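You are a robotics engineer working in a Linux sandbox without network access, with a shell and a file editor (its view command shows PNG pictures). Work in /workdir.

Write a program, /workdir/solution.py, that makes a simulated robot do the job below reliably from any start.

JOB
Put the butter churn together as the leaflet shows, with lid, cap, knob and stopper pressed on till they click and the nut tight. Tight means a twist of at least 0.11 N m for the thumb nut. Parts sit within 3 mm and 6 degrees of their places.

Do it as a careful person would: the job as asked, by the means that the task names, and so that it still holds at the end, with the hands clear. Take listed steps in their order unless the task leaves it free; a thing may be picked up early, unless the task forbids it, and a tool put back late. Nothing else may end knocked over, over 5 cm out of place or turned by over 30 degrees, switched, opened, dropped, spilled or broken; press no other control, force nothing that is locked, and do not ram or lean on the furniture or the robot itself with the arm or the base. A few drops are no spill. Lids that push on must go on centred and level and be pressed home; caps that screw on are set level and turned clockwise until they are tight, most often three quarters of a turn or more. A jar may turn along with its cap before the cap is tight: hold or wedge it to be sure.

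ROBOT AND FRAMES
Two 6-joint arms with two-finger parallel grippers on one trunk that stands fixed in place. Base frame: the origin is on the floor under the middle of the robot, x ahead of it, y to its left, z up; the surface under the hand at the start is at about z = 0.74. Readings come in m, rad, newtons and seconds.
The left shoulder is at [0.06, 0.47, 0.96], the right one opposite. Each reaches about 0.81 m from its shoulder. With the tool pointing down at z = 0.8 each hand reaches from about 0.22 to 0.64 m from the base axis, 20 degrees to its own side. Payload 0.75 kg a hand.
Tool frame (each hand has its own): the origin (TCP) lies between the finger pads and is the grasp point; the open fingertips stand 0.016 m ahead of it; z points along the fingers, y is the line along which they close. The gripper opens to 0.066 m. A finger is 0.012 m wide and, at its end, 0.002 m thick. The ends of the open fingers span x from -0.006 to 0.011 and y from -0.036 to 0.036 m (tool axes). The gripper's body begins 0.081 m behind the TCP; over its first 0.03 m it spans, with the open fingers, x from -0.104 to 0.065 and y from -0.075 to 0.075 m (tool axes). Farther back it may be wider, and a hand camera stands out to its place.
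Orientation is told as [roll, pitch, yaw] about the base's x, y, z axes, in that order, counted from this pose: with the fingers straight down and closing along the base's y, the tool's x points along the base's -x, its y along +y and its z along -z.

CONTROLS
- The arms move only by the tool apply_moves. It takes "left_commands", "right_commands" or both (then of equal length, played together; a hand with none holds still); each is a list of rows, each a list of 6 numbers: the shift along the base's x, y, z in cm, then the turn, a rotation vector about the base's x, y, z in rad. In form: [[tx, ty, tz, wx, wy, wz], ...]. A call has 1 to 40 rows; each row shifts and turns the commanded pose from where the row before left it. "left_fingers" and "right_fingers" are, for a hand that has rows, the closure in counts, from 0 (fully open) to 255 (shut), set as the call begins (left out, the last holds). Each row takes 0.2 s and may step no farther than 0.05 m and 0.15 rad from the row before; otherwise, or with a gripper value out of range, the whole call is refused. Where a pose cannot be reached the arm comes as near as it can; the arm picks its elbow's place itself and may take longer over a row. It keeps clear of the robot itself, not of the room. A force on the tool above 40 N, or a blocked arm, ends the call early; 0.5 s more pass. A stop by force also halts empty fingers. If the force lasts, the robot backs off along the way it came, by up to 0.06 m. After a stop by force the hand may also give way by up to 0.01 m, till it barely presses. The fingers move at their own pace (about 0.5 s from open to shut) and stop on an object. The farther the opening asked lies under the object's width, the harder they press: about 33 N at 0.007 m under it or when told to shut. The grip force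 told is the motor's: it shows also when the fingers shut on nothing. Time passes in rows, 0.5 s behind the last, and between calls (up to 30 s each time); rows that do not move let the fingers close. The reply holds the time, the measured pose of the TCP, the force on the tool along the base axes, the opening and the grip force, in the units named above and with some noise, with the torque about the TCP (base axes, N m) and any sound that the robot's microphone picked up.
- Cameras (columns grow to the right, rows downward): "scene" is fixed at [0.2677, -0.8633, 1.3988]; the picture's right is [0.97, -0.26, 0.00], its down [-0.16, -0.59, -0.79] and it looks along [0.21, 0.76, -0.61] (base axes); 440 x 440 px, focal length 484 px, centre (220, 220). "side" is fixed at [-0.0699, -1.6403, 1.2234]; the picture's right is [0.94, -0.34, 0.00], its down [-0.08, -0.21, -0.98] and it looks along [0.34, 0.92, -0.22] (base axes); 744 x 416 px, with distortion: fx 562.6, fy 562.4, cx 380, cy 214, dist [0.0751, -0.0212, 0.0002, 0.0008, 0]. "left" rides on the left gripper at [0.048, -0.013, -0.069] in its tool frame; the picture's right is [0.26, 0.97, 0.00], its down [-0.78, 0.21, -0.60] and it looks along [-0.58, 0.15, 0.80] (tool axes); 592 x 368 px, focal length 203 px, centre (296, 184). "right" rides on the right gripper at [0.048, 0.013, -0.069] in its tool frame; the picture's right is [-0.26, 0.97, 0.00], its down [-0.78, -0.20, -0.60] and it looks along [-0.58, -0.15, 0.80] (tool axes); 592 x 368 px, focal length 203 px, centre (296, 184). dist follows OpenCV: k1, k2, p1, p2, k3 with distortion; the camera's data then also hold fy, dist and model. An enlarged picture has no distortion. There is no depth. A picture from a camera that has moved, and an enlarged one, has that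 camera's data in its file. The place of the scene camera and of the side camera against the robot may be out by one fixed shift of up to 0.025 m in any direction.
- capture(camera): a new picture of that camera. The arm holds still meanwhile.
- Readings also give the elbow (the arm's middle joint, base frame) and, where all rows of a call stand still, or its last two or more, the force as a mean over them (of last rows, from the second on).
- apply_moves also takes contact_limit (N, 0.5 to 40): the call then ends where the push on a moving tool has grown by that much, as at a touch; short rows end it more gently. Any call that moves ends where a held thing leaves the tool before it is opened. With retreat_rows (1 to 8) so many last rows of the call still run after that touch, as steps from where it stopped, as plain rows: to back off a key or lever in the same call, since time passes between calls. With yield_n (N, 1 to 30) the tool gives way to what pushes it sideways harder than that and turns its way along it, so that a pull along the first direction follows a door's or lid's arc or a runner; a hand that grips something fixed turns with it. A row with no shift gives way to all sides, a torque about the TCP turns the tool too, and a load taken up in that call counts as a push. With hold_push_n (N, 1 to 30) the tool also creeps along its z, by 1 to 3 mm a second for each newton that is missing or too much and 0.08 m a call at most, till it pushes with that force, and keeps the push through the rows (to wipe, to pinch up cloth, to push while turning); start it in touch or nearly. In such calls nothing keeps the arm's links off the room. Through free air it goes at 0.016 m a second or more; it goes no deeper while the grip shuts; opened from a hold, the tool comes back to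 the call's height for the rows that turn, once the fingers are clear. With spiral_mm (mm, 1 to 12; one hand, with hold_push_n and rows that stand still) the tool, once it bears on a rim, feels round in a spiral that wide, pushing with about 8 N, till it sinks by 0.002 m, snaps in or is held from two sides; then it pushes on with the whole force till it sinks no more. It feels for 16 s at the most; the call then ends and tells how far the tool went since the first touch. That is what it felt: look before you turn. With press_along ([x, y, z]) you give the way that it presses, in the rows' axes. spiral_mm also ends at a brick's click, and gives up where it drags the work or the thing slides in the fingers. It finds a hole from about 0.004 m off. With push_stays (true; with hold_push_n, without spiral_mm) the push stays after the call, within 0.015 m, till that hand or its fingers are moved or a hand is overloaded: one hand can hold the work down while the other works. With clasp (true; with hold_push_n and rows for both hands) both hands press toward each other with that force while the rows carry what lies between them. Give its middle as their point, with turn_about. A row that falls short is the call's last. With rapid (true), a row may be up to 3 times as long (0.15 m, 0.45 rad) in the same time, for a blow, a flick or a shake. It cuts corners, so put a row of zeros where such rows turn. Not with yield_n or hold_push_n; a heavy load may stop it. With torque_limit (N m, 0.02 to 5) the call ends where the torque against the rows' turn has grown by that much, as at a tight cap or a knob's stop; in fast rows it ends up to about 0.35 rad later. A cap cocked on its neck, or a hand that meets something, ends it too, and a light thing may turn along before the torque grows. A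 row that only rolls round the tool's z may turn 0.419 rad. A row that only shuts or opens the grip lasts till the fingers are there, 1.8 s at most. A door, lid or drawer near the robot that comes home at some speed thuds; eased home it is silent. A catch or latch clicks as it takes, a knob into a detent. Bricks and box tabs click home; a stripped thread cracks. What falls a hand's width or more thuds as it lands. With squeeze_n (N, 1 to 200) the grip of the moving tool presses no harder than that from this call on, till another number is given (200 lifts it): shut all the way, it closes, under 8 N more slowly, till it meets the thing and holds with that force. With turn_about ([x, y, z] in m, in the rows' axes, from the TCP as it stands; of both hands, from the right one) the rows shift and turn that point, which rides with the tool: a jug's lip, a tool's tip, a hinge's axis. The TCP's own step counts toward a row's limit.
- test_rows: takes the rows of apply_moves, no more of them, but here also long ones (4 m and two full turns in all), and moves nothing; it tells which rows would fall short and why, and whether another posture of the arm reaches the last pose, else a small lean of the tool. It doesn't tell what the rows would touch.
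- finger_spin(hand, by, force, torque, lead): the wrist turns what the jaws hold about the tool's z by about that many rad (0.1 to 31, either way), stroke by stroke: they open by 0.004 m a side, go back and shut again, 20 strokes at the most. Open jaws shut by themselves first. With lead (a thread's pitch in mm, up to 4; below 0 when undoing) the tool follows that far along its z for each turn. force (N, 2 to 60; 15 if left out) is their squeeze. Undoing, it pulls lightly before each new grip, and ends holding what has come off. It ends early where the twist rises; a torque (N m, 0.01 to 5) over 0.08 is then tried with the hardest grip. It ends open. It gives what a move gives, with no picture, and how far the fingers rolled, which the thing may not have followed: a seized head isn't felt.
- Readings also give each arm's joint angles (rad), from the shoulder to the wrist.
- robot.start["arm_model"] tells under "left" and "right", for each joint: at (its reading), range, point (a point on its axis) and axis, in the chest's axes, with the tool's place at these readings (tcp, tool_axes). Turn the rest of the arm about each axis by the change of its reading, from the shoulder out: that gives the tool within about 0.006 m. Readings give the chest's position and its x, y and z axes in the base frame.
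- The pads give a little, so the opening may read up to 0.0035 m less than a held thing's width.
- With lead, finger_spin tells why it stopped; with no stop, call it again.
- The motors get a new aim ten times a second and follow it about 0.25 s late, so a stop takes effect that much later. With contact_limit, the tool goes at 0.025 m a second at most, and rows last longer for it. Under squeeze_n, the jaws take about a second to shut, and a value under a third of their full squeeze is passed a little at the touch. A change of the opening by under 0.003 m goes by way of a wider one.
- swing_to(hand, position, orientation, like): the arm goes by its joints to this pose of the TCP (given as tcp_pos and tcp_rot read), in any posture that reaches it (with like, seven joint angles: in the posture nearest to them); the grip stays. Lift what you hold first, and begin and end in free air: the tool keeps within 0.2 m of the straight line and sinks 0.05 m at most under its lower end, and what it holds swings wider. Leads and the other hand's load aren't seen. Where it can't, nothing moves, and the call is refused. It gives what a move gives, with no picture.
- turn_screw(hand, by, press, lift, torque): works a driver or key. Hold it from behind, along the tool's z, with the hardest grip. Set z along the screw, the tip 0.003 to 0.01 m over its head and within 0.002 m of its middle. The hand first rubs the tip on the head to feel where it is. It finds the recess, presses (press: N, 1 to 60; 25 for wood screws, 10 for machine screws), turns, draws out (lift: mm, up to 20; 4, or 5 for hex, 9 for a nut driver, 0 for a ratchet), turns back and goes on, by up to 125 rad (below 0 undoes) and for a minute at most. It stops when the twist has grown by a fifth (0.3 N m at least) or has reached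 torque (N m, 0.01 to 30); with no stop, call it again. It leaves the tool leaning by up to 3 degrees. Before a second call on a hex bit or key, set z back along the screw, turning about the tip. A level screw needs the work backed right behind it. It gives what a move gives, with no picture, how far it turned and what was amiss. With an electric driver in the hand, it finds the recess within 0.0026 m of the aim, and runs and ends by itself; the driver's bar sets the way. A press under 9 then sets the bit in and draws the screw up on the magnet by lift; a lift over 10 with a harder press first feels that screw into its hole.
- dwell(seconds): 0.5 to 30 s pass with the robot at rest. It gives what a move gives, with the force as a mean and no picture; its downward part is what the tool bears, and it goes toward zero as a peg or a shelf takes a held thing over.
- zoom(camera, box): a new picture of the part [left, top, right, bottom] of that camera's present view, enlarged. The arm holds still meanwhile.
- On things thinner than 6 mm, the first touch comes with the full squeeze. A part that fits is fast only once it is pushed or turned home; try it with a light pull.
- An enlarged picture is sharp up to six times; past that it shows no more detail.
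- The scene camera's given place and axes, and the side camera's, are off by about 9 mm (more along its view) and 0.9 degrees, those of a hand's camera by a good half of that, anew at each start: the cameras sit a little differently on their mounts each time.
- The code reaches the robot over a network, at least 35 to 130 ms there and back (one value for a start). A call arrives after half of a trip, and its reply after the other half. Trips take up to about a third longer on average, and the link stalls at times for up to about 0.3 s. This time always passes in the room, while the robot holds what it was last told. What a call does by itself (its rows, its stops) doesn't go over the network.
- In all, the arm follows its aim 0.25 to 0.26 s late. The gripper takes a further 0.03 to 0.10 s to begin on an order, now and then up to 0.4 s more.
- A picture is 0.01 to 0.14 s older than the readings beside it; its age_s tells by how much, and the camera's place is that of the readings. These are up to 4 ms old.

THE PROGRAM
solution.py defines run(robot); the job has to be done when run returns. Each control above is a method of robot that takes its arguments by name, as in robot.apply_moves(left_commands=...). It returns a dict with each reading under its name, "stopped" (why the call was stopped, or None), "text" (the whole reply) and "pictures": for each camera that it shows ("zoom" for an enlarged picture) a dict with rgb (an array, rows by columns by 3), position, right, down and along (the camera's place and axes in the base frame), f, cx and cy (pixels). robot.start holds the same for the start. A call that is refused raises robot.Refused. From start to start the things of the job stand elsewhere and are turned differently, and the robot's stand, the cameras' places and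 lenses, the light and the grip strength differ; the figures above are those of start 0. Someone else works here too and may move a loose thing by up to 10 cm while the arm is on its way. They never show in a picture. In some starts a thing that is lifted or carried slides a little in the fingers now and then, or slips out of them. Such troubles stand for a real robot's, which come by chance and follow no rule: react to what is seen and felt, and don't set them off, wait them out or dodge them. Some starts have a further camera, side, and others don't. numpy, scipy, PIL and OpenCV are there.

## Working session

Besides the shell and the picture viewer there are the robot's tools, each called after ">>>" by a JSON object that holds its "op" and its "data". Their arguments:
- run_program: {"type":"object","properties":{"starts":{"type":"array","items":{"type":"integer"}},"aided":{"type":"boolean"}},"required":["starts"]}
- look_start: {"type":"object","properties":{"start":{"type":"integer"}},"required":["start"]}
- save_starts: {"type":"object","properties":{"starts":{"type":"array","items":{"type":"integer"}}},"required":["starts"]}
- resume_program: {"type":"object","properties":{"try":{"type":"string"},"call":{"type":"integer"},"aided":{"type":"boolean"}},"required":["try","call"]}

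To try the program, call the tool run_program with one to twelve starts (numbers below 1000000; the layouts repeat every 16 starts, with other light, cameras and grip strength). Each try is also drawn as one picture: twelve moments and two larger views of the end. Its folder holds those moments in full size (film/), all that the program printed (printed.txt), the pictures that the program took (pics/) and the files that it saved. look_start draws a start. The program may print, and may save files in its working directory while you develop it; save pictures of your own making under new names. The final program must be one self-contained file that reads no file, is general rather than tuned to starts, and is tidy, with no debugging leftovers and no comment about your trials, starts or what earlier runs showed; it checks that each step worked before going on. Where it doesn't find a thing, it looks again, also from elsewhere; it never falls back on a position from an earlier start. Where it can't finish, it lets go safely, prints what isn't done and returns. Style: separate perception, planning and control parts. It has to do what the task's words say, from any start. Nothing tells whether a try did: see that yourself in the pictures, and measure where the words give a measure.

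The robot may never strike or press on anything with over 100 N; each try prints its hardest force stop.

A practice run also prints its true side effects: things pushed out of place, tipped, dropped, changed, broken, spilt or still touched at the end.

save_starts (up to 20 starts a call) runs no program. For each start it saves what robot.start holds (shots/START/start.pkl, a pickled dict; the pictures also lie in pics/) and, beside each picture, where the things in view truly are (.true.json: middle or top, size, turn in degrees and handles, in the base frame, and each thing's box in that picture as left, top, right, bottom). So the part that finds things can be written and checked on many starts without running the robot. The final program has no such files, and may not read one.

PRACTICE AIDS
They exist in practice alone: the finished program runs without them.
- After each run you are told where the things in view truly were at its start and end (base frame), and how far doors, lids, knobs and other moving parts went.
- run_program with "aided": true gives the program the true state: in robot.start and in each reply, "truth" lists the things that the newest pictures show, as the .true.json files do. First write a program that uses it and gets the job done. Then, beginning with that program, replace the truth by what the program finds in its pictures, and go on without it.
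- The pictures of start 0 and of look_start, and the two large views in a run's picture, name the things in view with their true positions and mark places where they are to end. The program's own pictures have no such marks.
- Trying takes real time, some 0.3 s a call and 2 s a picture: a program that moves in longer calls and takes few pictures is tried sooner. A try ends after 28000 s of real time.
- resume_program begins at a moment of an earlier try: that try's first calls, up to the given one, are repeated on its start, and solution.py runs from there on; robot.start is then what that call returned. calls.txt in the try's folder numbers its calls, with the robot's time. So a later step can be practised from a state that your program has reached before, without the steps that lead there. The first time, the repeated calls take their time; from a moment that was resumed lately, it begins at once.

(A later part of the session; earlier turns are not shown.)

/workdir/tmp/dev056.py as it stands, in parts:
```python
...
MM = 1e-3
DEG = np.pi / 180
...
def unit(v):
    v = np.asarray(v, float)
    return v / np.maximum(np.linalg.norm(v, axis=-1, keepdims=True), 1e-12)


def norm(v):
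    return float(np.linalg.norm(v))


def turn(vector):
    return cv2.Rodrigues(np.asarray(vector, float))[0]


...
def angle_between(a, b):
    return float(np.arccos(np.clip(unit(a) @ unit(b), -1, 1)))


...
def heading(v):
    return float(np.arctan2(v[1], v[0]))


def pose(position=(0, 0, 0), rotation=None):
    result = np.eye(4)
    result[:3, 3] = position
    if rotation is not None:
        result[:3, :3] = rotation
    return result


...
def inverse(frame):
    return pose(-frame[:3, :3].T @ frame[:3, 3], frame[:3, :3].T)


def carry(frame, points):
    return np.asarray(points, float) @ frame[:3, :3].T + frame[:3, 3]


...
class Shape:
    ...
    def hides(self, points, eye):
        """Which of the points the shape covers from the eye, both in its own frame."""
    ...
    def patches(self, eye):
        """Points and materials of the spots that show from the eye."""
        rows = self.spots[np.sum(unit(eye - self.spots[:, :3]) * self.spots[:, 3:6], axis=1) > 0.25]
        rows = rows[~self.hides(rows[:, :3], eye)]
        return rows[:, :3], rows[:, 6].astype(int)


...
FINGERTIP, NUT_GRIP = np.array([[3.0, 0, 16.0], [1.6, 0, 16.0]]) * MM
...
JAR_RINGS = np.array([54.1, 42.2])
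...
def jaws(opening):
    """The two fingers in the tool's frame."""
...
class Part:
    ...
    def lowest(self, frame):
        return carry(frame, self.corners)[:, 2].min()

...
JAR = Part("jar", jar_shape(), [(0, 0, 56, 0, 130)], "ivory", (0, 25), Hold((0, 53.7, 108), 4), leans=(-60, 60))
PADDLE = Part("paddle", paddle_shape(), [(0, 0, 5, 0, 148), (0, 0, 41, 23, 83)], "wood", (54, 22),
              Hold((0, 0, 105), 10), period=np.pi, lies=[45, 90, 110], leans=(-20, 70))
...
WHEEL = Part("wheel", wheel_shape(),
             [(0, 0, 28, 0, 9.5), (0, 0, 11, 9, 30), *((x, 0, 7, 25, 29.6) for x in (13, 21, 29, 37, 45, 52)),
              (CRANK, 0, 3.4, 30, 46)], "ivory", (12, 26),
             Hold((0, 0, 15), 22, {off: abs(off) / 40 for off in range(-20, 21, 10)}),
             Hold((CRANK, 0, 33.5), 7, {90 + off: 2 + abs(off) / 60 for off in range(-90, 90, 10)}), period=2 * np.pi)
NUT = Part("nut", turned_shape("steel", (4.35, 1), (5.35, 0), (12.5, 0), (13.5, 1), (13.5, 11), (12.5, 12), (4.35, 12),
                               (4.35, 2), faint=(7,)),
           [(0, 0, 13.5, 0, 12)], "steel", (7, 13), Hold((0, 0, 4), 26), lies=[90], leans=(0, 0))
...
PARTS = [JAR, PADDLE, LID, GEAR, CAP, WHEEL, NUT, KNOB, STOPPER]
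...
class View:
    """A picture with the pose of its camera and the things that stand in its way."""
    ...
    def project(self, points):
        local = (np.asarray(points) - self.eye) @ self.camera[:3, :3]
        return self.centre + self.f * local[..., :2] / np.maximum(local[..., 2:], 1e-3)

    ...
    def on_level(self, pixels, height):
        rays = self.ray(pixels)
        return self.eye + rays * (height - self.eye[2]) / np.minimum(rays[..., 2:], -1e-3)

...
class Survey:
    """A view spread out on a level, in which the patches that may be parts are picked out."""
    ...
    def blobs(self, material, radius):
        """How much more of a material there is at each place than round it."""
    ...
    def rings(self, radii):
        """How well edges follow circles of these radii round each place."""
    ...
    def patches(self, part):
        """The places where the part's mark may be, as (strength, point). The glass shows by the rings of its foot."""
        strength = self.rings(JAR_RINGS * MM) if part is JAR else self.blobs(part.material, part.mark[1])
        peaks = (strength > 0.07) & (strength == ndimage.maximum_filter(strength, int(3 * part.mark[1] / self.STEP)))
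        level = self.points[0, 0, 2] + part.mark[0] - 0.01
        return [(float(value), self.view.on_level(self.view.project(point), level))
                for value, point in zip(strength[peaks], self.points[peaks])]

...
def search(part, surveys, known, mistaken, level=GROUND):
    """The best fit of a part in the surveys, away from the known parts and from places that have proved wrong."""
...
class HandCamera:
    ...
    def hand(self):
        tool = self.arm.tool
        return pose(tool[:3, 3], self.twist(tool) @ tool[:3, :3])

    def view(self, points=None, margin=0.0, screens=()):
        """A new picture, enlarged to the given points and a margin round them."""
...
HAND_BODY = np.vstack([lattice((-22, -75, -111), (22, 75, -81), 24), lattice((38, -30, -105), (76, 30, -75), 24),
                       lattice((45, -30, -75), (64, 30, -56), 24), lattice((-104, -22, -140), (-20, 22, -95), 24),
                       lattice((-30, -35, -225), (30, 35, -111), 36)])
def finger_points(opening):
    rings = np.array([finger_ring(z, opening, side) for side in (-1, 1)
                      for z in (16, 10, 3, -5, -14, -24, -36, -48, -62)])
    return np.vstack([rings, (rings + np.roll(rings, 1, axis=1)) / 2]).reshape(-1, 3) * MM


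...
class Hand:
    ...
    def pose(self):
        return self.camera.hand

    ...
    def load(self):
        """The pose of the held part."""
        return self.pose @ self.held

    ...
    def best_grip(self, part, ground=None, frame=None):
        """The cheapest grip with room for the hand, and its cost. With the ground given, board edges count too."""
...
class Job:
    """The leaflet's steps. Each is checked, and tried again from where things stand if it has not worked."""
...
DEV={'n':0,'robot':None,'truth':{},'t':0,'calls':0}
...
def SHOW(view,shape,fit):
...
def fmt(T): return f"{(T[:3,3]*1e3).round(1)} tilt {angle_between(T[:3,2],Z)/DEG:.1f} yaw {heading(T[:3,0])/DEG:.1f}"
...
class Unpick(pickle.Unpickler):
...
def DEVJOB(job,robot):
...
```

```bash
cd /workdir; grep -n -v "  lean" runs/056_start141/log.txt | sed -n '/===== paddle/,$p' | cut -c1-220 | head -90
```

```text
35:[82 130s] ===== paddle
36:[86 137s] sight paddle 0.60 0.94 n324 [619.3 370.5 745.4] tilt 0.4 yaw 121.8 v11
38:[89 140s] sight paddle 0.03 0.04 n318 [627.3 366.3 732.3] tilt 1.5 yaw 119.7 v12
39:[89 140s] SETBACK the paddle is not where it was 
40:[89 140s]    truth jar [0.274, -0.007, 0.805] -140.0 tilt 0 [0.74, 0.87]
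41:[89 140s]    truth paddle [0.558, 0.325, 0.775] -58.0 tilt 110 [0.697, 0.853]
42:[89 140s]    truth gear [0.439, -0.256, 0.753] 36.0 tilt 0 [0.748, 0.757]
43:[89 140s]    truth wheel [0.452, -0.473, 0.771] -33.0 tilt 0 [0.748, 0.794]
44:[89 140s]    truth lid [0.475, 0.239, 0.777] 83.0 tilt 0 [0.748, 0.805]
45:[89 140s]    truth cap [0.529, -0.081, 0.746] -43.0 tilt 0 [0.74, 0.753]
46:[89 140s]    truth nut [0.58, -0.419, 0.754] -176.0 tilt 0 [0.748, 0.76]
47:[89 140s]    truth knob [0.423, -0.119, 0.756] 2.0 tilt 0 [0.74, 0.772]
48:[89 140s]    truth stopper [0.687, -0.209, 0.759] 23.0 tilt 0 [0.748, 0.77]
49:[89 140s]    truth leaflet [0.826, -0.02, 0.873] -89.0 tilt 0 [0.74, 1.005]
50:[95 153s] scout paddle 0.54 0.96 m0.53 n324 [522.4 266.2 795.4] tilt 109.7 yaw -59.1 err[ 0  1 -4] T110 cpu 18
51:[102 161s] closer paddle 0.52 0.94 m0.51 n321 [523.7 265.7 795.5] tilt 109.7 yaw -59.0 err[ 1  1 -4] T110 v18
52:[110 166s] sight paddle 0.49 0.97 n321 [524.2 265.7 797.7] tilt 109.7 yaw -59.0 v24
53:[115 177s] sight paddle 0.60 0.81 n214 [521.7 263.9 802.1] tilt 109.9 yaw -58.9 v26
54:[117 182s] sight paddle 0.53 0.64 n310 [520.2 262.4 803.4] tilt 110.1 yaw -59.6 v27
55:[117 182s]   miss [-0.89  1.76 -4.3 ] 0.9
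56:[119 184s] sight paddle 0.50 0.63 n308 [520.4 262.4 803.4] tilt 110.1 yaw -59.7 v28
57:[119 184s]   miss [-3.95  2.   -1.58] 0.7
58:[121 187s] sight paddle 0.51 0.63 n307 [520.3 262.4 803.3] tilt 110.1 yaw -59.8 v29
59:[121 187s]   miss [-3.8   1.59 -1.76] 0.5
60:[123 189s] sight paddle 0.51 0.64 n306 [520.5 262.5 803.3] tilt 110.1 yaw -59.7 v30
61:[123 189s]   miss [-4.58  0.9  -1.06] 0.3
62:[125 192s] sight paddle 0.51 0.62 n309 [520.6 262.6 803.7] tilt 110.0 yaw -59.6 v31
63:[125 192s]   miss [-4.56  0.67 -0.97] 0.3
64:[127 194s] sight paddle 0.51 0.63 n308 [521.  262.7 803.1] tilt 110.1 yaw -59.8 v32
65:[127 194s]   miss [-3.77  1.53 -1.52] 0.3
66:[127 194s] SETBACK the left hand does not come to its place 
67:[127 194s]    truth jar [0.274, -0.007, 0.805] -140.0 tilt 0 [0.74, 0.87]
68:[127 194s]    truth paddle [0.559, 0.325, 0.775] -58.0 tilt 110 [0.697, 0.853]
69:[127 194s]    truth gear [0.439, -0.256, 0.753] 36.0 tilt 0 [0.748, 0.757]
70:[127 194s]    truth wheel [0.452, -0.473, 0.771] -33.0 tilt 0 [0.748, 0.794]
71:[127 194s]    truth lid [0.476, 0.239, 0.777] 83.0 tilt 0 [0.748, 0.805]
72:[127 194s]    truth cap [0.529, -0.081, 0.746] -43.0 tilt 0 [0.74, 0.753]
73:[127 194s]    truth nut [0.58, -0.419, 0.754] -176.0 tilt 0 [0.748, 0.76]
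74:[127 194s]    truth knob [0.423, -0.119, 0.756] 2.0 tilt 0 [0.74, 0.772]
75:[127 194s]    truth stopper [0.687, -0.209, 0.759] 23.0 tilt 0 [0.748, 0.77]
76:[127 194s]    truth leaflet [0.826, -0.02, 0.873] -89.0 tilt 0 [0.74, 1.005]
77:[138 207s] sight paddle 0.51 0.96 n321 [524.7 265.5 797.6] tilt 109.7 yaw -59.0 v38
78:[143 218s] sight paddle 0.55 0.81 n255 [522.4 263.7 802.2] tilt 110.0 yaw -59.3 v40
79:[145 223s] sight paddle 0.51 0.64 n312 [521.2 262.4 803.1] tilt 110.2 yaw -59.8 v41
80:[145 223s]   miss [-0.75  0.26 -4.6 ] 0.7
81:[147 225s] sight paddle 0.51 0.63 n310 [521.9 262.7 803.7] tilt 110.1 yaw -59.9 v42
82:[147 225s]   miss [-2.49  0.56 -2.83] 0.6
83:[149 228s] sight paddle 0.53 0.64 n309 [522.2 262.4 803.2] tilt 110.1 yaw -59.9 v43
84:[149 228s]   miss [-3.27  0.07 -2.33] 0.3
85:[151 230s] sight paddle 0.51 0.60 n308 [523.6 262.6 803.5] tilt 110.1 yaw -60.1 v44
86:[151 230s]   miss [-3.65 -0.47 -2.07] 0.4
87:[153 233s] sight paddle 0.50 0.64 n310 [524.  262.5 803.3] tilt 110.1 yaw -60.1 v45
88:[153 233s]   miss [-3.76  1.58 -1.61] 0.5
89:[155 235s] sight paddle 0.50 0.65 n309 [524.  262.6 803.6] tilt 110.2 yaw -60.4 v46
90:[155 235s]   miss [-3.68  1.38 -1.8 ] 0.3
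91:[155 235s] SETBACK the left hand does not come to its place 
92:[155 235s]    truth jar [0.274, -0.007, 0.805] -140.0 tilt 0 [0.74, 0.87]
93:[155 235s]    truth paddle [0.562, 0.325, 0.775] -58.0 tilt 110 [0.697, 0.853]
94:[155 235s]    truth gear [0.439, -0.256, 0.753] 36.0 tilt 0 [0.748, 0.757]
95:[155 235s]    truth wheel [0.452, -0.473, 0.771] -33.0 tilt 0 [0.748, 0.794]
96:[155 235s]    truth lid [0.478, 0.239, 0.777] 82.0 tilt 0 [0.748, 0.805]
97:[155 235s]    truth cap [0.529, -0.081, 0.746] -43.0 tilt 0 [0.74, 0.753]
98:[155 235s]    truth nut [0.58, -0.419, 0.754] -176.0 tilt 0 [0.748, 0.76]
99:[155 235s]    truth knob [0.423, -0.119, 0.756] 2.0 tilt 0 [0.74, 0.772]
100:[155 235s]    truth stopper [0.687, -0.209, 0.759] 23.0 tilt 0 [0.748, 0.77]
101:[155 235s]    truth leaflet [0.826, -0.02, 0.873] -89.0 tilt 0 [0.74, 1.005]
102:[166 248s] sight paddle 0.49 0.96 n321 [527.9 265.2 797.6] tilt 109.8 yaw -59.5 v52
103:[171 258s] sight paddle 0.56 0.76 n260 [525.4 263.6 802.4] tilt 109.8 yaw -59.6 v54
104:[173 263s] sight paddle 0.50 0.64 n312 [524.4 262.3 802.8] tilt 110.1 yaw -60.3 v55
105:[173 263s]   miss [-1.08  0.38 -4.03] 0.7
106:[175 265s] sight paddle 0.51 0.65 n311 [524.7 262.5 803.4] tilt 110.1 yaw -60.3 v56
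107:[175 265s]   miss [-1.98  0.17 -3.37] 0.4
108:[177 268s] sight paddle 0.51 0.63 n312 [525.5 262.2 803.5] tilt 110.1 yaw -60.4 v57
109:[177 268s]   miss [-2.2   0.52 -3.04] 0.4
110:[179 270s] sight paddle 0.51 0.64 n310 [525.2 262.3 803.4] tilt 110.2 yaw -60.4 v58
111:[179 270s]   miss [-2.29  0.56 -2.99] 0.3
112:[181 273s] sight paddle 0.51 0.65 n309 [527.2 261.6 803.4] tilt 110.2 yaw -60.8 v59
113:[181 273s]   miss [-2.63  0.33 -2.89] 0.6
114:[183 275s] sight paddle 0.52 0.63 n310 [527.3 261.5 803.3] tilt 110.1 yaw -60.8 v60
115:[183 275s]   miss [-2.85  0.6  -2.49] 0.3
116:[183 275s] SETBACK the left hand does not come to its place 
117:[183 275s]    truth jar [0.274, -0.007, 0.805] -140.0 tilt 0 [0.74, 0.87]
118:[183 275s]    truth paddle [0.566, 0.323, 0.775] -59.0 tilt 110 [0.697, 0.853]
119:[183 275s]    truth gear [0.439, -0.256, 0.753] 36.0 tilt 0 [0.748, 0.757]
120:[183 275s]    truth wheel [0.452, -0.473, 0.771] -33.0 tilt 0 [0.748, 0.794]
121:[183 275s]    truth lid [0.481, 0.238, 0.777] 82.0 tilt 0 [0.748, 0.805]
122:[183 275s]    truth cap [0.529, -0.081, 0.746] -43.0 tilt 0 [0.74, 0.753]
123:[183 275s]    truth nut [0.58, -0.419, 0.754] -176.0 tilt 0 [0.748, 0.76]
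124:[183 275s]    truth knob [0.423, -0.119, 0.756] 2.0 tilt 0 [0.74, 0.772]
125:[183 275s]    truth stopper [0.687, -0.209, 0.759] 23.0 tilt 0 [0.748, 0.77]
```

```bash
cd /workdir; ls runs/056_start141 | head -30; ls runs/056_start141/film; sed -n 112,130p runs/056_start141/calls.txt | cut -c1-400; cat tmp/off.py
```

```text
calls.txt
ck_jar.pkl
ck_survey.pkl
film
film.png
log.txt
pics
printed.txt
s022.jpg
s022.pkl
s024.jpg
s024.pkl
s026.jpg
s026.pkl
s028.jpg
s028.pkl
s030.jpg
s030.pkl
s032.jpg
s032.pkl
s034.jpg
s034.pkl
s036.jpg
s036.pkl
s038.jpg
s038.pkl
s041.jpg
s041.pkl
s043.jpg
s043.pkl
00_0s.png
01_22s.png
02_48s.png
03_68s.png
04_91s.png
05_123s.png
06_147s.png
07_192s.png
08_230s.png
09_277s.png
10_346s.png
11_407s.png
112 170.7 s zoom
113 171.1 s zoom
114 177.1 s apply_moves
115 177.2 s zoom
116 181.8 s apply_moves
117 181.9 s zoom
118 184.3 s apply_moves
119 184.4 s zoom
120 186.8 s apply_moves
121 186.9 s zoom
122 189.3 s apply_moves
123 189.4 s zoom
124 191.8 s apply_moves
125 191.9 s zoom
126 194.3 s apply_moves
127 194.4 s zoom
128 196.1 s apply_moves
129 198.6 s apply_moves
130 200.0 s apply_moves
import sys,glob,pickle,time,types
sys.path.insert(0,'/workdir')
from solution import *
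import solution as S
def loadjob(path):
    S.RESUME=path; S.UNTIL=''
    st=Unpick(open(path,'rb')).load()
    r=types.SimpleNamespace(start=st['start'],Refused=KeyError)
    return DEVJOB(Job(r),r)
if __name__=='__main__':
  for ck,part in (('runs/036_start9/ck_lid.pkl',GEAR),('runs/036_start5/ck_nut.pkl',KNOB)):
    job=loadjob(ck); fr=job.room.places[part]; print(fmt(fr),job.room.back)
    for h in job.hands:
        G=h.grips(part,fr); print(h.name,len(G),h.best_grip(part)[0])
        for c,g in G[:8]:
            way=[fr@g,fr@g@pose(-Z*.025),fr@standoff(part,g,.028)]
            op=h.opening_for(part)
            print('  ',round(c,2),round(angle_between((fr@g)[:3,2],-Z)/DEG),h.joints(fr@g),[round(job.room.clearance(carry(w,finger_points(op)),[part])*1e3) for w in way],[round(job.room.clearance(carry(w,HAND_BODY))*1e3) for w in way],round(carry(way[0],HAND_BODY)[:,2].min(),3),h.can_reach(way[-1]))
```

```bash
cd /workdir; python3 tools.py tmp/o.png 2 1.6 runs/056_start141/film/07_192s.png runs/056_start141/film/08_230s.png runs/056_start141/v030.jpg runs/056_start141/v026.jpg; cp tmp/dev056.py tmp/devmod.py; cat > tmp/t141.py <<'E'
import sys; sys.path.insert(0,'/workdir/tmp')
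import devmod as S
from devmod import *
import types
def loadjob(path):
    S.RESUME=path; S.UNTIL=''
    st=Unpick(open(path,'rb')).load()
    r=types.SimpleNamespace(start=st['start'],Refused=KeyError)
    return DEVJOB(Job(r),r)
job=loadjob('/workdir/runs/056_start141/ck_jar.pkl')
h=job.hands[0]
# heading of the axis: from foot to centre
d=unit(np.array([.558-.5242,.325-.2657,0]))
ax=np.cross(Z,d)
for sp in (0,45):
  fr=pose([.5242,.2657,.7977],turn(ax*109.7*DEG)@turn(Z*(heading(d)+sp*DEG)))
  print(fmt(fr),PADDLE.lowest(fr))
  job.room.places[PADDLE]=fr
  c,g=h.best_grip(PADDLE); hand=fr@g.pose
  print(c,g.ready,angle_between(hand[:3,2],-Z)/DEG,hand[:3,:3].round(2),carry(hand,FINGERTIP)*1e3,carry(hand,finger_points(g.opening))[:,2].min(),carry(hand,HAND_BODY)[:,2].min(),HAND_BODY[carry(hand,HAND_BODY)[:,2].argmin()])
E
python3 tmp/t141.py
```

```text
[524.2 265.7 797.7] tilt 109.7 yaw -119.7 0.7420089780606561
4.285387128939575 True 40.890757086645465 [[ 0.43  0.88 -0.17]
 [ 0.64 -0.44 -0.63]
 [-0.63  0.16 -0.76]] [582.7  366.47 750.44] 0.7440618176010096 0.7612984861418226 [ 0.06 -0.03 -0.06]
[524.2 265.7 797.7] tilt 109.7 yaw 168.9 0.7409261878687144
4.285387128939576 True 40.89075708664547 [[ 0.43  0.88 -0.17]
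 [ 0.64 -0.44 -0.63]
 [-0.63  0.16 -0.76]] [582.7  366.47 750.44] 0.7440618176010096 0.7612984861418226 [ 0.06 -0.03 -0.06]
```

View /workdir/tmp/o.png

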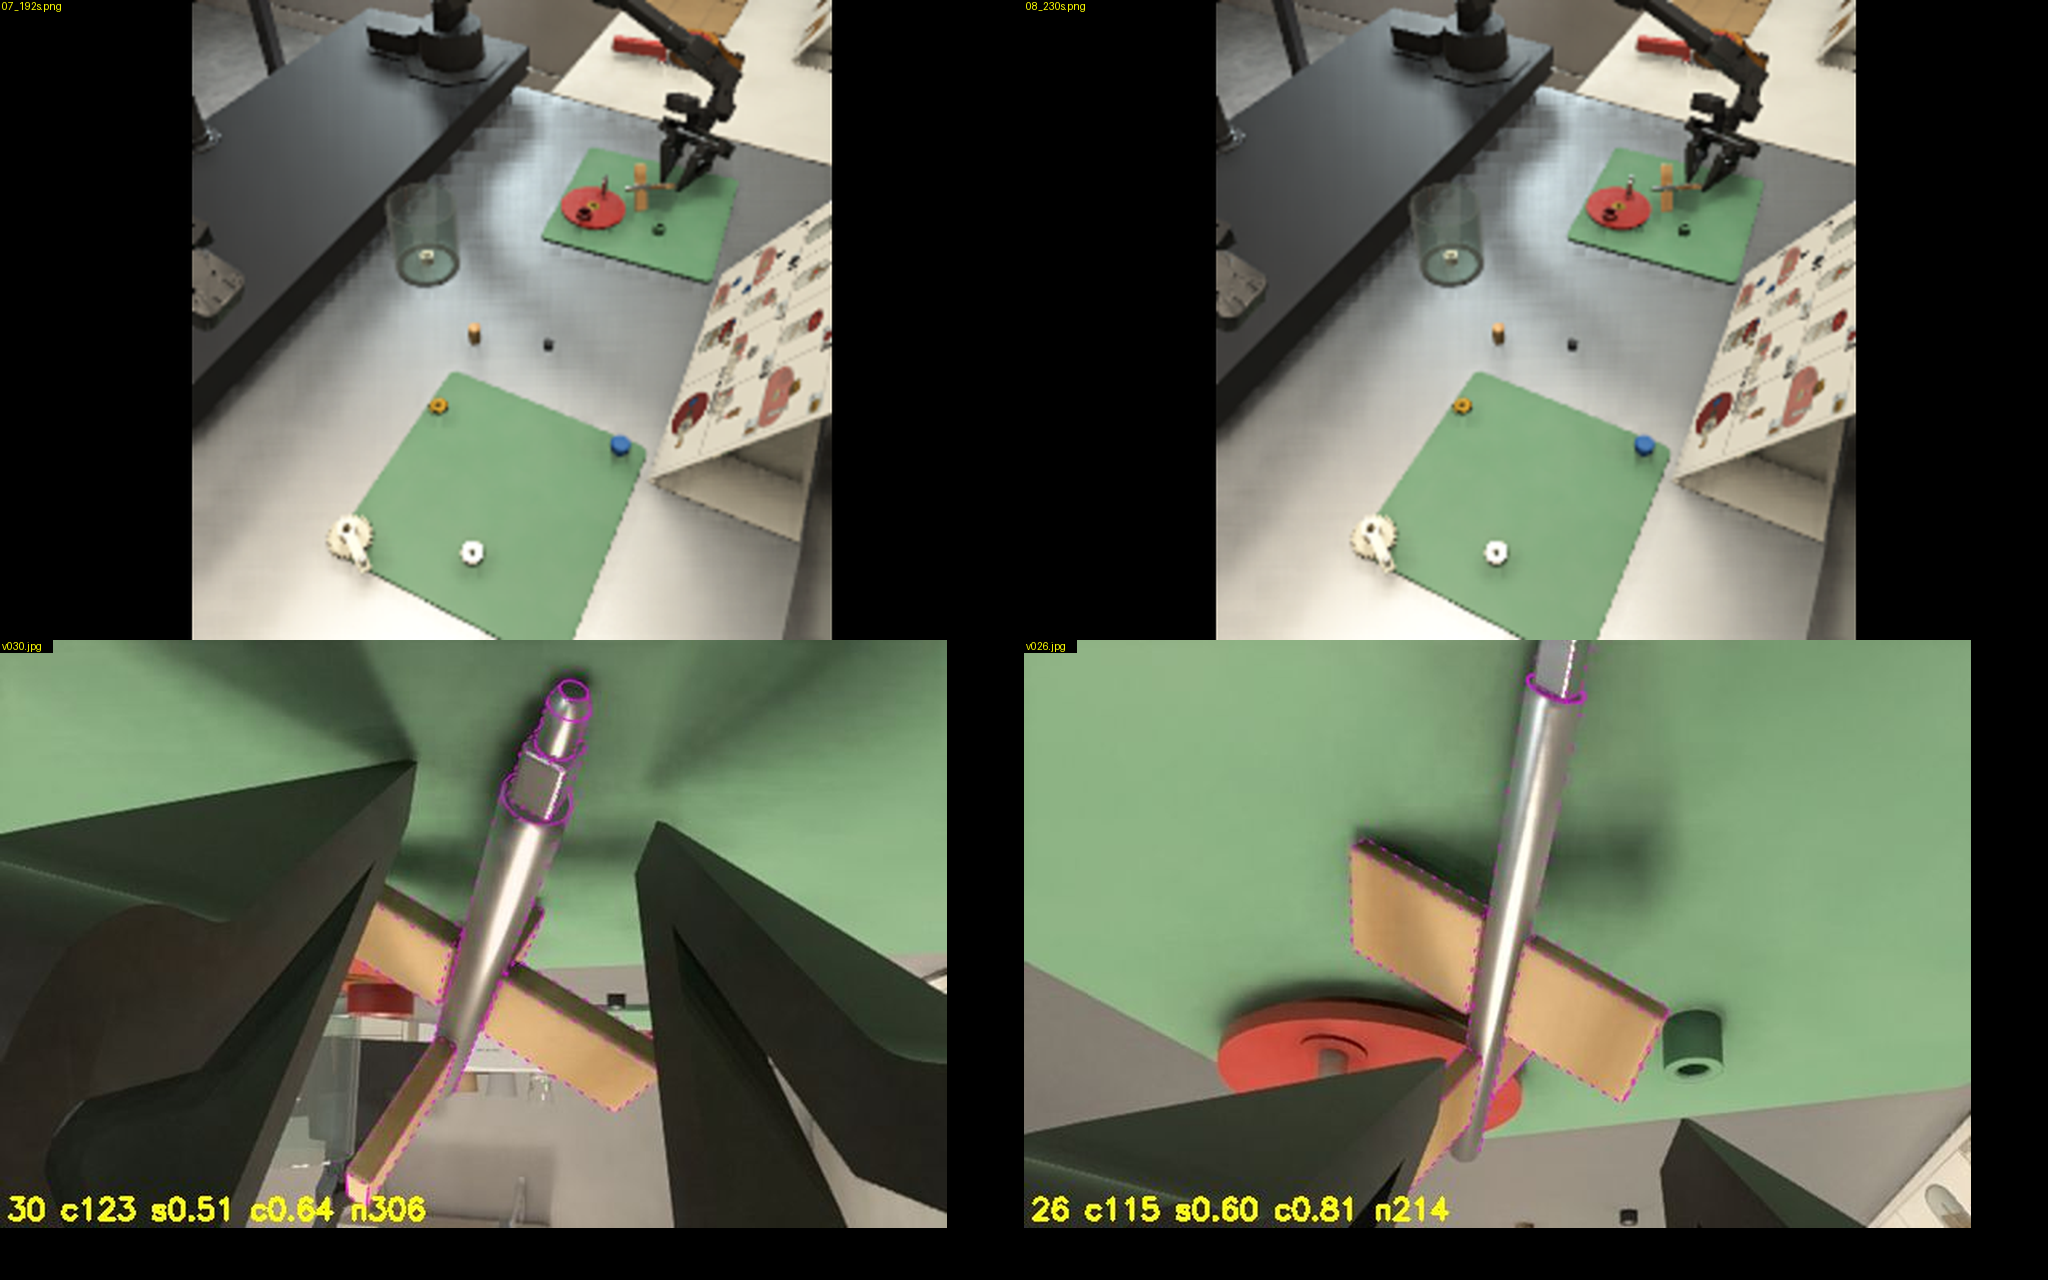

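```bash
cd /workdir; ls tmp/*.py | tr '\n' ' '; grep -l "s\*.pkl\|s0\*\|/s\[" tmp/*.py; ls runs/*/s0*.pkl | wc -l; ls -d runs/*/ | wc -l; nproc
```

```text
tmp/cj.py tmp/dev056.py tmp/devmod.py tmp/e40.py tmp/e41.py tmp/e42.py tmp/e50.py tmp/e51.py tmp/e52.py tmp/e53.py tmp/e54.py tmp/e55.py tmp/e56.py tmp/e57.py tmp/e58.py tmp/e59.py tmp/e59b.py tmp/e60.py tmp/e61.py tmp/e62.py tmp/e63.py tmp/e64.py tmp/e65.py tmp/e66.py tmp/edit1.py tmp/exp_a.py tmp/exp_b.py tmp/exp_c.py tmp/exp_d.py tmp/exp_drop.py tmp/flip.py tmp/o10.py tmp/o11.py tmp/o3.py tmp/o4.py tmp/o5.py tmp/o6.py tmp/o7.py tmp/o8.py tmp/o9.py tmp/off.py tmp/st1.py tmp/sv.py tmp/sv2.py tmp/t1.py tmp/t141.py tmp/t2.py tmp/t64.py tmp/t_gear.py tmp/top.py tmp/unused.py tmp/o11.py
tmp/o4.py
tmp/o5.py
tmp/o7.py
tmp/o8.py
tmp/sv.py
tmp/t_gear.py
tmp/top.py
2747
250
2
```

```bash
cd /workdir; cat tmp/sv.py; echo ------; cat tmp/o11.py; echo -----; cat tmp/edit1.py | head -20
```

```text
import sys,glob,pickle,time
sys.path.insert(0,'/workdir')
from solution import *
import solution as S
def load(run):
    out=[]
    for f in sorted(glob.glob(run+'/s*.pkl')):
        d=pickle.load(open(f,'rb'))
        v=View({'rgb':d['rgb'],'f':d['f'],'cx':d['centre'][0]+.5,'cy':d['centre'][1]+.5},d['camera'],[(jaws(d['width']),d['hand'])])
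        out.append(Survey(v,d['patch']+Z*.005,.16)); DEV['truth']=d['truth']
    return out
if __name__=='__main__':
  for run in sys.argv[1:]:
    t=time.process_time(); sv=load(run)[:15]; known={}; line=run.split('/')[-1]
    for part in (LID, JAR, PADDLE, WHEEL, STOPPER, GEAR, KNOB, CAP, NUT):
        t0=time.process_time(); fit=search(part,sv,known,[])
        if fit.merit>LIKELY: known[part]=fit.frame
        tr=DEV['truth'][part.name]; e=norm((carry(fit.frame,part.middle+(X*.0153 if part is WHEEL else 0))-tr['centre'])[:2])*1e3
        line+=f" | {part.name[:4]} {fit.merit:.2f} e{e:.0f}"+(f" T{tr['tilt']}/{angle_between(fit.frame[:3,2],Z)/DEG:.0f}" if tr['tilt'] or angle_between(fit.frame[:3,2],Z)>8*DEG else '')+(f' {time.process_time()-t0:.0f}s' if time.process_time()-t0>2 else '')+(' XXX' if e>30 else '')
    print(line,f'{time.process_time()-t:.0f}s',flush=True)
------
import sys
sys.path.insert(0,'/workdir/tmp')
from off import *
job=loadjob('runs/045_start0/ck_survey.pkl')
T=pickle.load(open(sorted(glob.glob('runs/046_start9/s*.pkl'))[0],'rb'))['truth']; room=job.room; room.places.clear(); room.back=.6
for p in PARTS:
    t=T[p.name]; print(p.name,t['centre'],t['yaw']); R=turn(Z*t['yaw']*DEG)@turn(Y*t['tilt']*DEG); room.update(p,pose(np.array(t['centre'])-R@(p.middle+(X*.0153 if p is WHEEL else 0)),R))
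room.update(GEAR,spun(121.5*DEG,(.6825,.1727,.7361)))
h=job.hands[0]; h.camera.errors[:]=0
fr=room.places[GEAR]; print(room.back)
for c,g in h.grips(GEAR,fr)[:14]:
    hand=fr@g.pose; way=[hand,standoff(GEAR,fr,hand,0),standoff(GEAR,fr,hand,.02)]
    print(round(c,2),round(angle_between(hand[:3,2],-Z)/DEG),h.joints(hand),'slack',round(h.body.slack(hand)*1e3),h.can_reach(*way),g.fouls(),[round(room.hand_clearance(w,g.opening,[GEAR],.7361)*1e3) for w in way],round((carry(hand,HAND_BODY)[:,2].min()-.7361)*1e3))
print(h.best_grip(GEAR))
-----
def sub(path, *pairs):
    s = open('/workdir/src/' + path).read()
    for a, b in pairs:
        assert s.count(a) == 1, (path, s.count(a), a)
        s = s.replace(a, b)
    open('/workdir/src/' + path, 'w').write(s)
```

```bash
cd /workdir; cat > tmp/t132.py <<'E'
import sys; sys.path.insert(0,'/workdir/tmp')
import devmod as S
from devmod import *
import glob
def load(run):
    out=[]
    for f in sorted(glob.glob(run+'/s*.pkl')):
        d=pickle.load(open(f,'rb'))
        v=View({'rgb':d['rgb'],'f':d['f'],'cx':d['centre'][0]+.5,'cy':d['centre'][1]+.5},d['camera'],[(jaws(d['width']),d['hand'])])
        out.append(Survey(v,d['patch']+Z*.005,.16)); DEV['truth']=d['truth']
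    return out
sv=load('runs/056_start132')[:15]
st=Unpick(open('runs/056_start132/ck_survey.pkl','rb')).load()
known={p:f for p,f in st['room']['places'].items() if p is not NUT}
bf=S.best_fit
def spy(shape,poses,view,*a,**k):
    fit=bf(shape,poses,view,*a,**k); print(len(poses),(poses[0][:3,3]*1e3).round(),'->',fmt(fit.frame),round(fit.score,2),round(fit.colour,2),fit.count,round(fit.shown,2)); SHOW(view,shape,fit); return fit
S.best_fit=spy
fit=search(NUT,sv,known,[]); print(fit.merit, DEV['truth']['nut'])
for k,s in enumerate(sv):
    print(k,[(round(a,2),(p*1e3).round().tolist()) for a,p in s.patches(NUT) if norm(p[:2]-(.409,-.221))<.04])
E
python3 tmp/t132.py; python3 tools.py tmp/o.png 3 1 $(ls runs/056_start132/s0*.jpg | sed -n 7,12p)
```

```text
1 [455. 137. 743.] -> [447.9 131.7 744.1] tilt 26.7 yaw 0.3 0.21 1.0 169 0.89
1 [738. 371. 743.] -> [748.2 369.4 743.4] tilt 16.1 yaw -0.3 0.09 0.98 163 0.85
1 [666. 122. 743.] -> [662.6 120.4 752.3] tilt 29.0 yaw 0.1 0.15 1.0 151 0.79
1 [453. -90. 743.] -> [ 474.1 -126.7  683.3] tilt 17.0 yaw 0.2 0.65 1.0 93 0.49
1 [743.  11. 743.] -> [735.3  14.8 768. ] tilt 14.2 yaw 0.9 0.45 1.0 88 0.46
1 [747.  91. 743.] -> [779.6  72.3 731. ] tilt 8.6 yaw -1.1 0.39 0.89 188 0.97
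1 [ 730. -145.  743.] -> [ 716.7 -114.5  748.2] tilt 15.8 yaw 1.4 0.2 1.0 192 1.0
1 [738. 171. 743.] -> [753.5 165.1 733.7] tilt 13.9 yaw 0.9 0.35 1.0 149 0.78
1 [749. 132. 743.] -> [762.  137.4 730.1] tilt 11.1 yaw 0.3 0.17 1.0 188 1.0
1 [745.  55. 743.] -> [762.3  49.  742.2] tilt 22.8 yaw 1.2 0.27 1.0 192 1.01
1 [609. 133. 743.] -> [610.  126.2 737.1] tilt 4.6 yaw -0.3 0.12 0.95 183 0.96
1 [450. -80. 743.] -> [451.3 -83.9 742.2] tilt 3.0 yaw -0.0 0.27 1.0 147 0.77
20 [779.  74. 746.] -> [799.2  65.6 717.2] tilt 23.6 yaw 2.5 0.42 1.0 192 1.01
24 [779.  79. 758.] -> [766.   62.8 769.7] tilt 89.7 yaw -23.1 0.66 1.0 79 0.4
20 [752. 168. 747.] -> [727.6 165.  769. ] tilt 11.7 yaw 0.2 0.5 1.0 89 0.48
24 [752. 173. 758.] -> [778.5 170.9 716.6] tilt 86.1 yaw -16.1 0.63 1.0 81 0.5
20 [448. 137. 749.] -> [447.6 131.7 744. ] tilt 25.6 yaw 2.0 0.22 1.0 171 0.9
24 [448. 142. 758.] -> [429.8 147.2 785.8] tilt 86.4 yaw -23.9 0.19 1.0 182 0.95
20 [736.  15. 747.] -> [717.8  21.2 784.6] tilt 14.6 yaw 1.3 0.49 1.0 95 0.49
24 [736.  20. 758.] -> [734.4   8.7 762.1] tilt 84.6 yaw -7.1 0.18 1.0 170 0.78
20 [760.  52. 748.] -> [745.1  48.5 743.8] tilt 40.8 yaw 6.6 0.61 1.0 178 0.93
24 [760.  57. 758.] -> [777.2  59.3 750.9] tilt 86.6 yaw -16.4 0.42 1.0 79 0.54
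0.6094012900912164 {'name': 'thumb nut', 'centre': [0.409, -0.221, 0.754], 'size': [0.027, 0.026, 0.012], 'yaw': 61.0, 'tilt': 0, 'foot_top_z': [0.748, 0.76]}
0 []
1 []
2 []
3 []
4 []
5 []
6 []
7 []
8 []
9 [(0.33, [425.0, -238.0, 750.0])]
10 []
11 []
12 []
13 []
14 []
```

View /workdir/tmp/o.png

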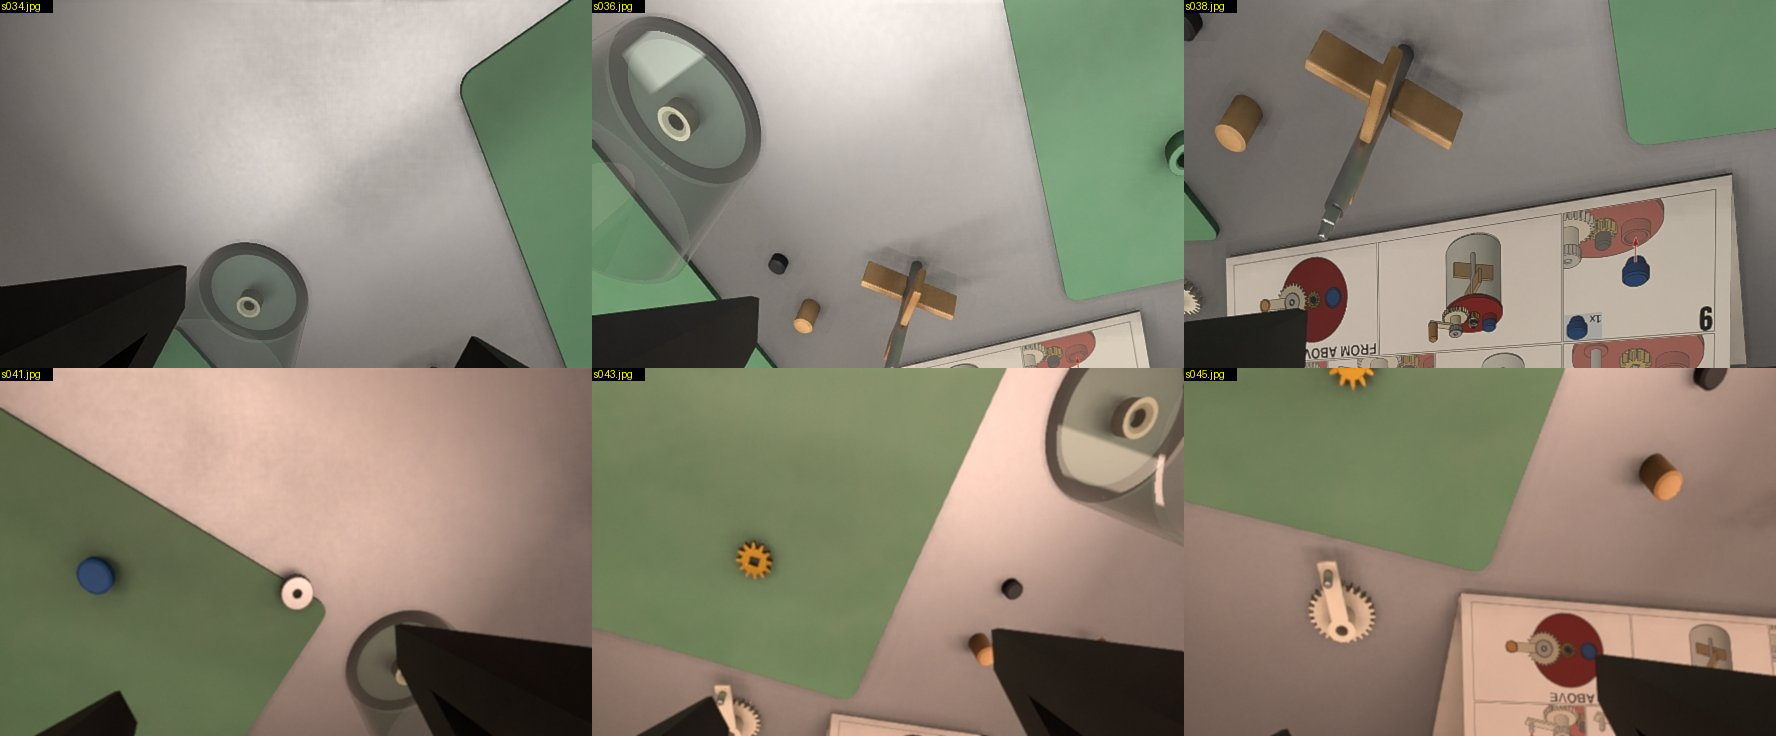

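```bash
cd /workdir; cat >> tmp/t132.py <<'E'
sp=sorted(((a,k,p) for k,s in enumerate(sv) for a,p in s.patches(NUT)),key=lambda t:-t[0])
for a,k,p in sp[:40]:
    v=sv[k].view
    print(round(a,2),k,(p*1e3).round(),[o.name for o,f in known.items() if o is not JAR and o.shape.hides(carry(inverse(f),[p-Z*.01]),carry(inverse(f),v.eye))[0]])
E
python3 tmp/t132.py | tail -40
```

```text
0.42 3 [455. 137. 750.] []
0.4 2 [909. 385. 750.] []
0.37 4 [738. 371. 750.] []
0.37 4 [666. 122. 750.] []
0.36 5 [899. 114. 750.] []
0.36 6 [453. -90. 750.] []
0.35 7 [743.  11. 750.] []
0.35 7 [747.  91. 750.] []
0.35 5 [905. 179. 750.] []
0.35 8 [ 730. -145.  750.] []
0.34 4 [738. 171. 750.] []
0.34 7 [749. 132. 750.] []
0.33 7 [745.  55. 750.] []
0.33 4 [609. 133. 750.] []
0.33 7 [450. -80. 750.] []
0.33 8 [738. -28. 750.] []
0.33 7 [699. -50. 750.] ['paddle']
0.33 9 [ 425. -238.  750.] []
0.32 8 [678. -58. 750.] ['paddle']
0.32 8 [745. 139. 750.] []
0.32 4 [728.  94. 750.] []
0.32 7 [ 573. -104.  750.] []
0.31 6 [ 401. -100.  750.] []
0.31 5 [845. 102. 750.] []
0.31 5 [726.  96. 750.] []
0.3 7 [458. -30. 750.] []
0.29 8 [738.  12. 750.] []
0.29 8 [845. -70. 750.] []
0.28 5 [742. 183. 750.] []
0.27 3 [435. 342. 750.] []
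0.27 6 [441. -39. 750.] []
0.27 4 [494. 371. 750.] ['lid']
0.27 8 [898. -32. 750.] []
0.27 7 [624.  15. 750.] []
0.26 8 [787.  63. 750.] []
0.26 6 [497. -86. 750.] []
0.26 1 [496. 440. 750.] []
0.26 10 [488. -98. 750.] []
0.26 8 [625.  20. 750.] []
0.26 5 [778.  92. 750.] []
```

```bash
cd /workdir; cat > tmp/rank.py <<'E'
import sys; sys.path.insert(0,'/workdir/tmp')
import devmod as S
from devmod import *
import glob,re
runs={}
for r in sorted(glob.glob('runs/0*_start*')):
    fs=sorted(glob.glob(r+'/s0*.pkl'))
    if len(fs)>=15 and int(re.search(r's(\d+)\.pkl',fs[14]).group(1))<70: runs[r.split('start')[1]]=r
print(len(runs))
def load(run):
    out=[]
    for f in sorted(glob.glob(run+'/s0*.pkl'))[:15]:
        d=pickle.load(open(f,'rb'))
        v=View({'rgb':d['rgb'],'f':d['f'],'cx':d['centre'][0]+.5,'cy':d['centre'][1]+.5},d['camera'],[(jaws(d['width']),d['hand'])])
        out.append(Survey(v,d['patch']+Z*.005,.16)); T=d['truth']
    return out,T
def patches(s,part,strength):
    peaks = (strength > 0.07) & (strength == ndimage.maximum_filter(strength, int(3 * part.mark[1] / s.STEP)))
    level = s.points[0, 0, 2] + part.mark[0] - 0.01
    return [(float(value), s.view.on_level(s.view.project(point), level)) for value, point in zip(strength[peaks], s.points[peaks])]
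def rank(sv,part,T,fn):
    c=np.array(T[part.name]['centre'])
    if part is WHEEL: c=c-turn(Z*T['wheel']['yaw']*DEG)@X*.0153
    sp=sorted(((a,p) for s in sv for a,p in patches(s,part,fn(s)) if p[0]<.8),key=lambda t:-t[0])
    # the offset of the pictures is unknown: take the first spot within 4 cm
    for k,(a,p) in enumerate(sp):
        if norm((p-c)[:2])<.04: return k
    return 99
if __name__=='__main__':
  R={}
  for st,r in runs.items():
    sv,T=load(r)
    if 'nut' not in T: continue
    row={}
    for part in PARTS:
        if part.name in T: row[part.name]=rank(sv,part,T,(lambda s:s.rings(JAR_RINGS*MM)) if part is JAR else (lambda s:s.blobs(part.material,part.mark[1])))
    for w in (.5,1,2):
        row[f'n{w}']=rank(sv,NUT,T,lambda s:s.blobs('steel',.013)+w*s.rings([.0133]))
        row[f'nh{w}']=rank(sv,NUT,T,lambda s:s.blobs('steel',.013)+w*s.rings([.0133,.0045]))
    row['nr']=rank(sv,NUT,T,lambda s:s.rings([.0133]))
    for w in (.5,1): row[f'w{w}']=rank(sv,WHEEL,T,lambda s:s.blobs('ivory',.026)+w*s.rings([.026]))
    for k,v in row.items(): R.setdefault(k,[]).append(v)
  for k,v in R.items(): print(k,len(v),'mean',round(np.mean(v),1),'top',sorted(v)[::-1][:14])
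E
time python3 tmp/rank.py
```

```text
85
jar 85 mean 0.0 top [0, 0, 0, 0, 0, 0, 0, 0, 0, 0, 0, 0, 0, 0]
paddle 85 mean 0.5 top [4, 3, 3, 3, 2, 2, 2, 2, 2, 2, 2, 2, 1, 1]
lid 85 mean 0.0 top [0, 0, 0, 0, 0, 0, 0, 0, 0, 0, 0, 0, 0, 0]
gear 85 mean 0.2 top [2, 1, 1, 1, 1, 1, 1, 1, 1, 1, 1, 1, 1, 1]
cap 85 mean 1.0 top [44, 7, 3, 2, 2, 2, 2, 2, 2, 1, 1, 1, 1, 1]
wheel 85 mean 0.1 top [1, 1, 1, 1, 1, 0, 0, 0, 0, 0, 0, 0, 0, 0]
nut 85 mean 1.0 top [14, 9, 7, 6, 6, 5, 3, 3, 3, 3, 2, 2, 2, 2]
knob 85 mean 0.5 top [11, 3, 3, 3, 2, 2, 2, 2, 2, 2, 1, 1, 1, 1]
stopper 85 mean 0.0 top [0, 0, 0, 0, 0, 0, 0, 0, 0, 0, 0, 0, 0, 0]
n0.5 85 mean 0.0 top [0, 0, 0, 0, 0, 0, 0, 0, 0, 0, 0, 0, 0, 0]
nh0.5 85 mean 0.0 top [0, 0, 0, 0, 0, 0, 0, 0, 0, 0, 0, 0, 0, 0]
n1 85 mean 0.0 top [1, 1, 1, 0, 0, 0, 0, 0, 0, 0, 0, 0, 0, 0]
nh1 85 mean 0.0 top [1, 1, 0, 0, 0, 0, 0, 0, 0, 0, 0, 0, 0, 0]
n2 85 mean 0.2 top [4, 2, 2, 2, 2, 1, 1, 1, 1, 1, 0, 0, 0, 0]
nh2 85 mean 0.0 top [1, 1, 0, 0, 0, 0, 0, 0, 0, 0, 0, 0, 0, 0]
nr 85 mean 0.9 top [7, 6, 6, 5, 5, 5, 5, 4, 4, 4, 3, 3, 3, 2]
w0.5 85 mean 0.0 top [1, 1, 1, 1, 0, 0, 0, 0, 0, 0, 0, 0, 0, 0]
w1 85 mean 0.0 top [1, 1, 1, 0, 0, 0, 0, 0, 0, 0, 0, 0, 0, 0]
real	1m26.784s
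user	1m53.796s
sys	0m1.470s
```

```bash
cd /workdir; cat > tmp/rank2.py <<'E'
from rank import *
R={}
for st,r in runs.items():
    sv,T=load(r)
    if 'nut' not in T: continue
    for part in PARTS[1:]:
        if part.name in T:
            a=rank(sv,part,T,lambda s:s.blobs(part.material,part.mark[1]))
            b=rank(sv,part,T,lambda s:s.blobs(part.material,part.mark[1])+.5*s.rings([part.mark[1]]))
            c=rank(sv,part,T,lambda s:s.blobs(part.material,part.mark[1])*(1+2*s.rings([part.mark[1]])))
            for k,v in (('a',a),('b',b),('c',c)): R.setdefault(part.name+k,[]).append(v)
            if max(a,b,c)>5: print(r,part.name,a,b,c,T[part.name])
for k,v in R.items(): print(k,len(v),'mean',round(np.mean(v),1),'top',sorted(v)[::-1][:14])
E
cd /workdir; time PYTHONPATH=tmp python3 tmp/rank2.py
```

```text
Traceback (most recent call last):
  File "/workdir/tmp/rank2.py", line 1, in <module>
    from rank import *
  File "/workdir/tmp/rank.py", line 2, in <module>
    import devmod as S
  File "/workdir/tmp/devmod.py", line 17, in <module>
    import cv2
ModuleNotFoundError: No module named 'cv2'

real	0m0.170s
user	0m0.092s
sys	0m0.023s
```

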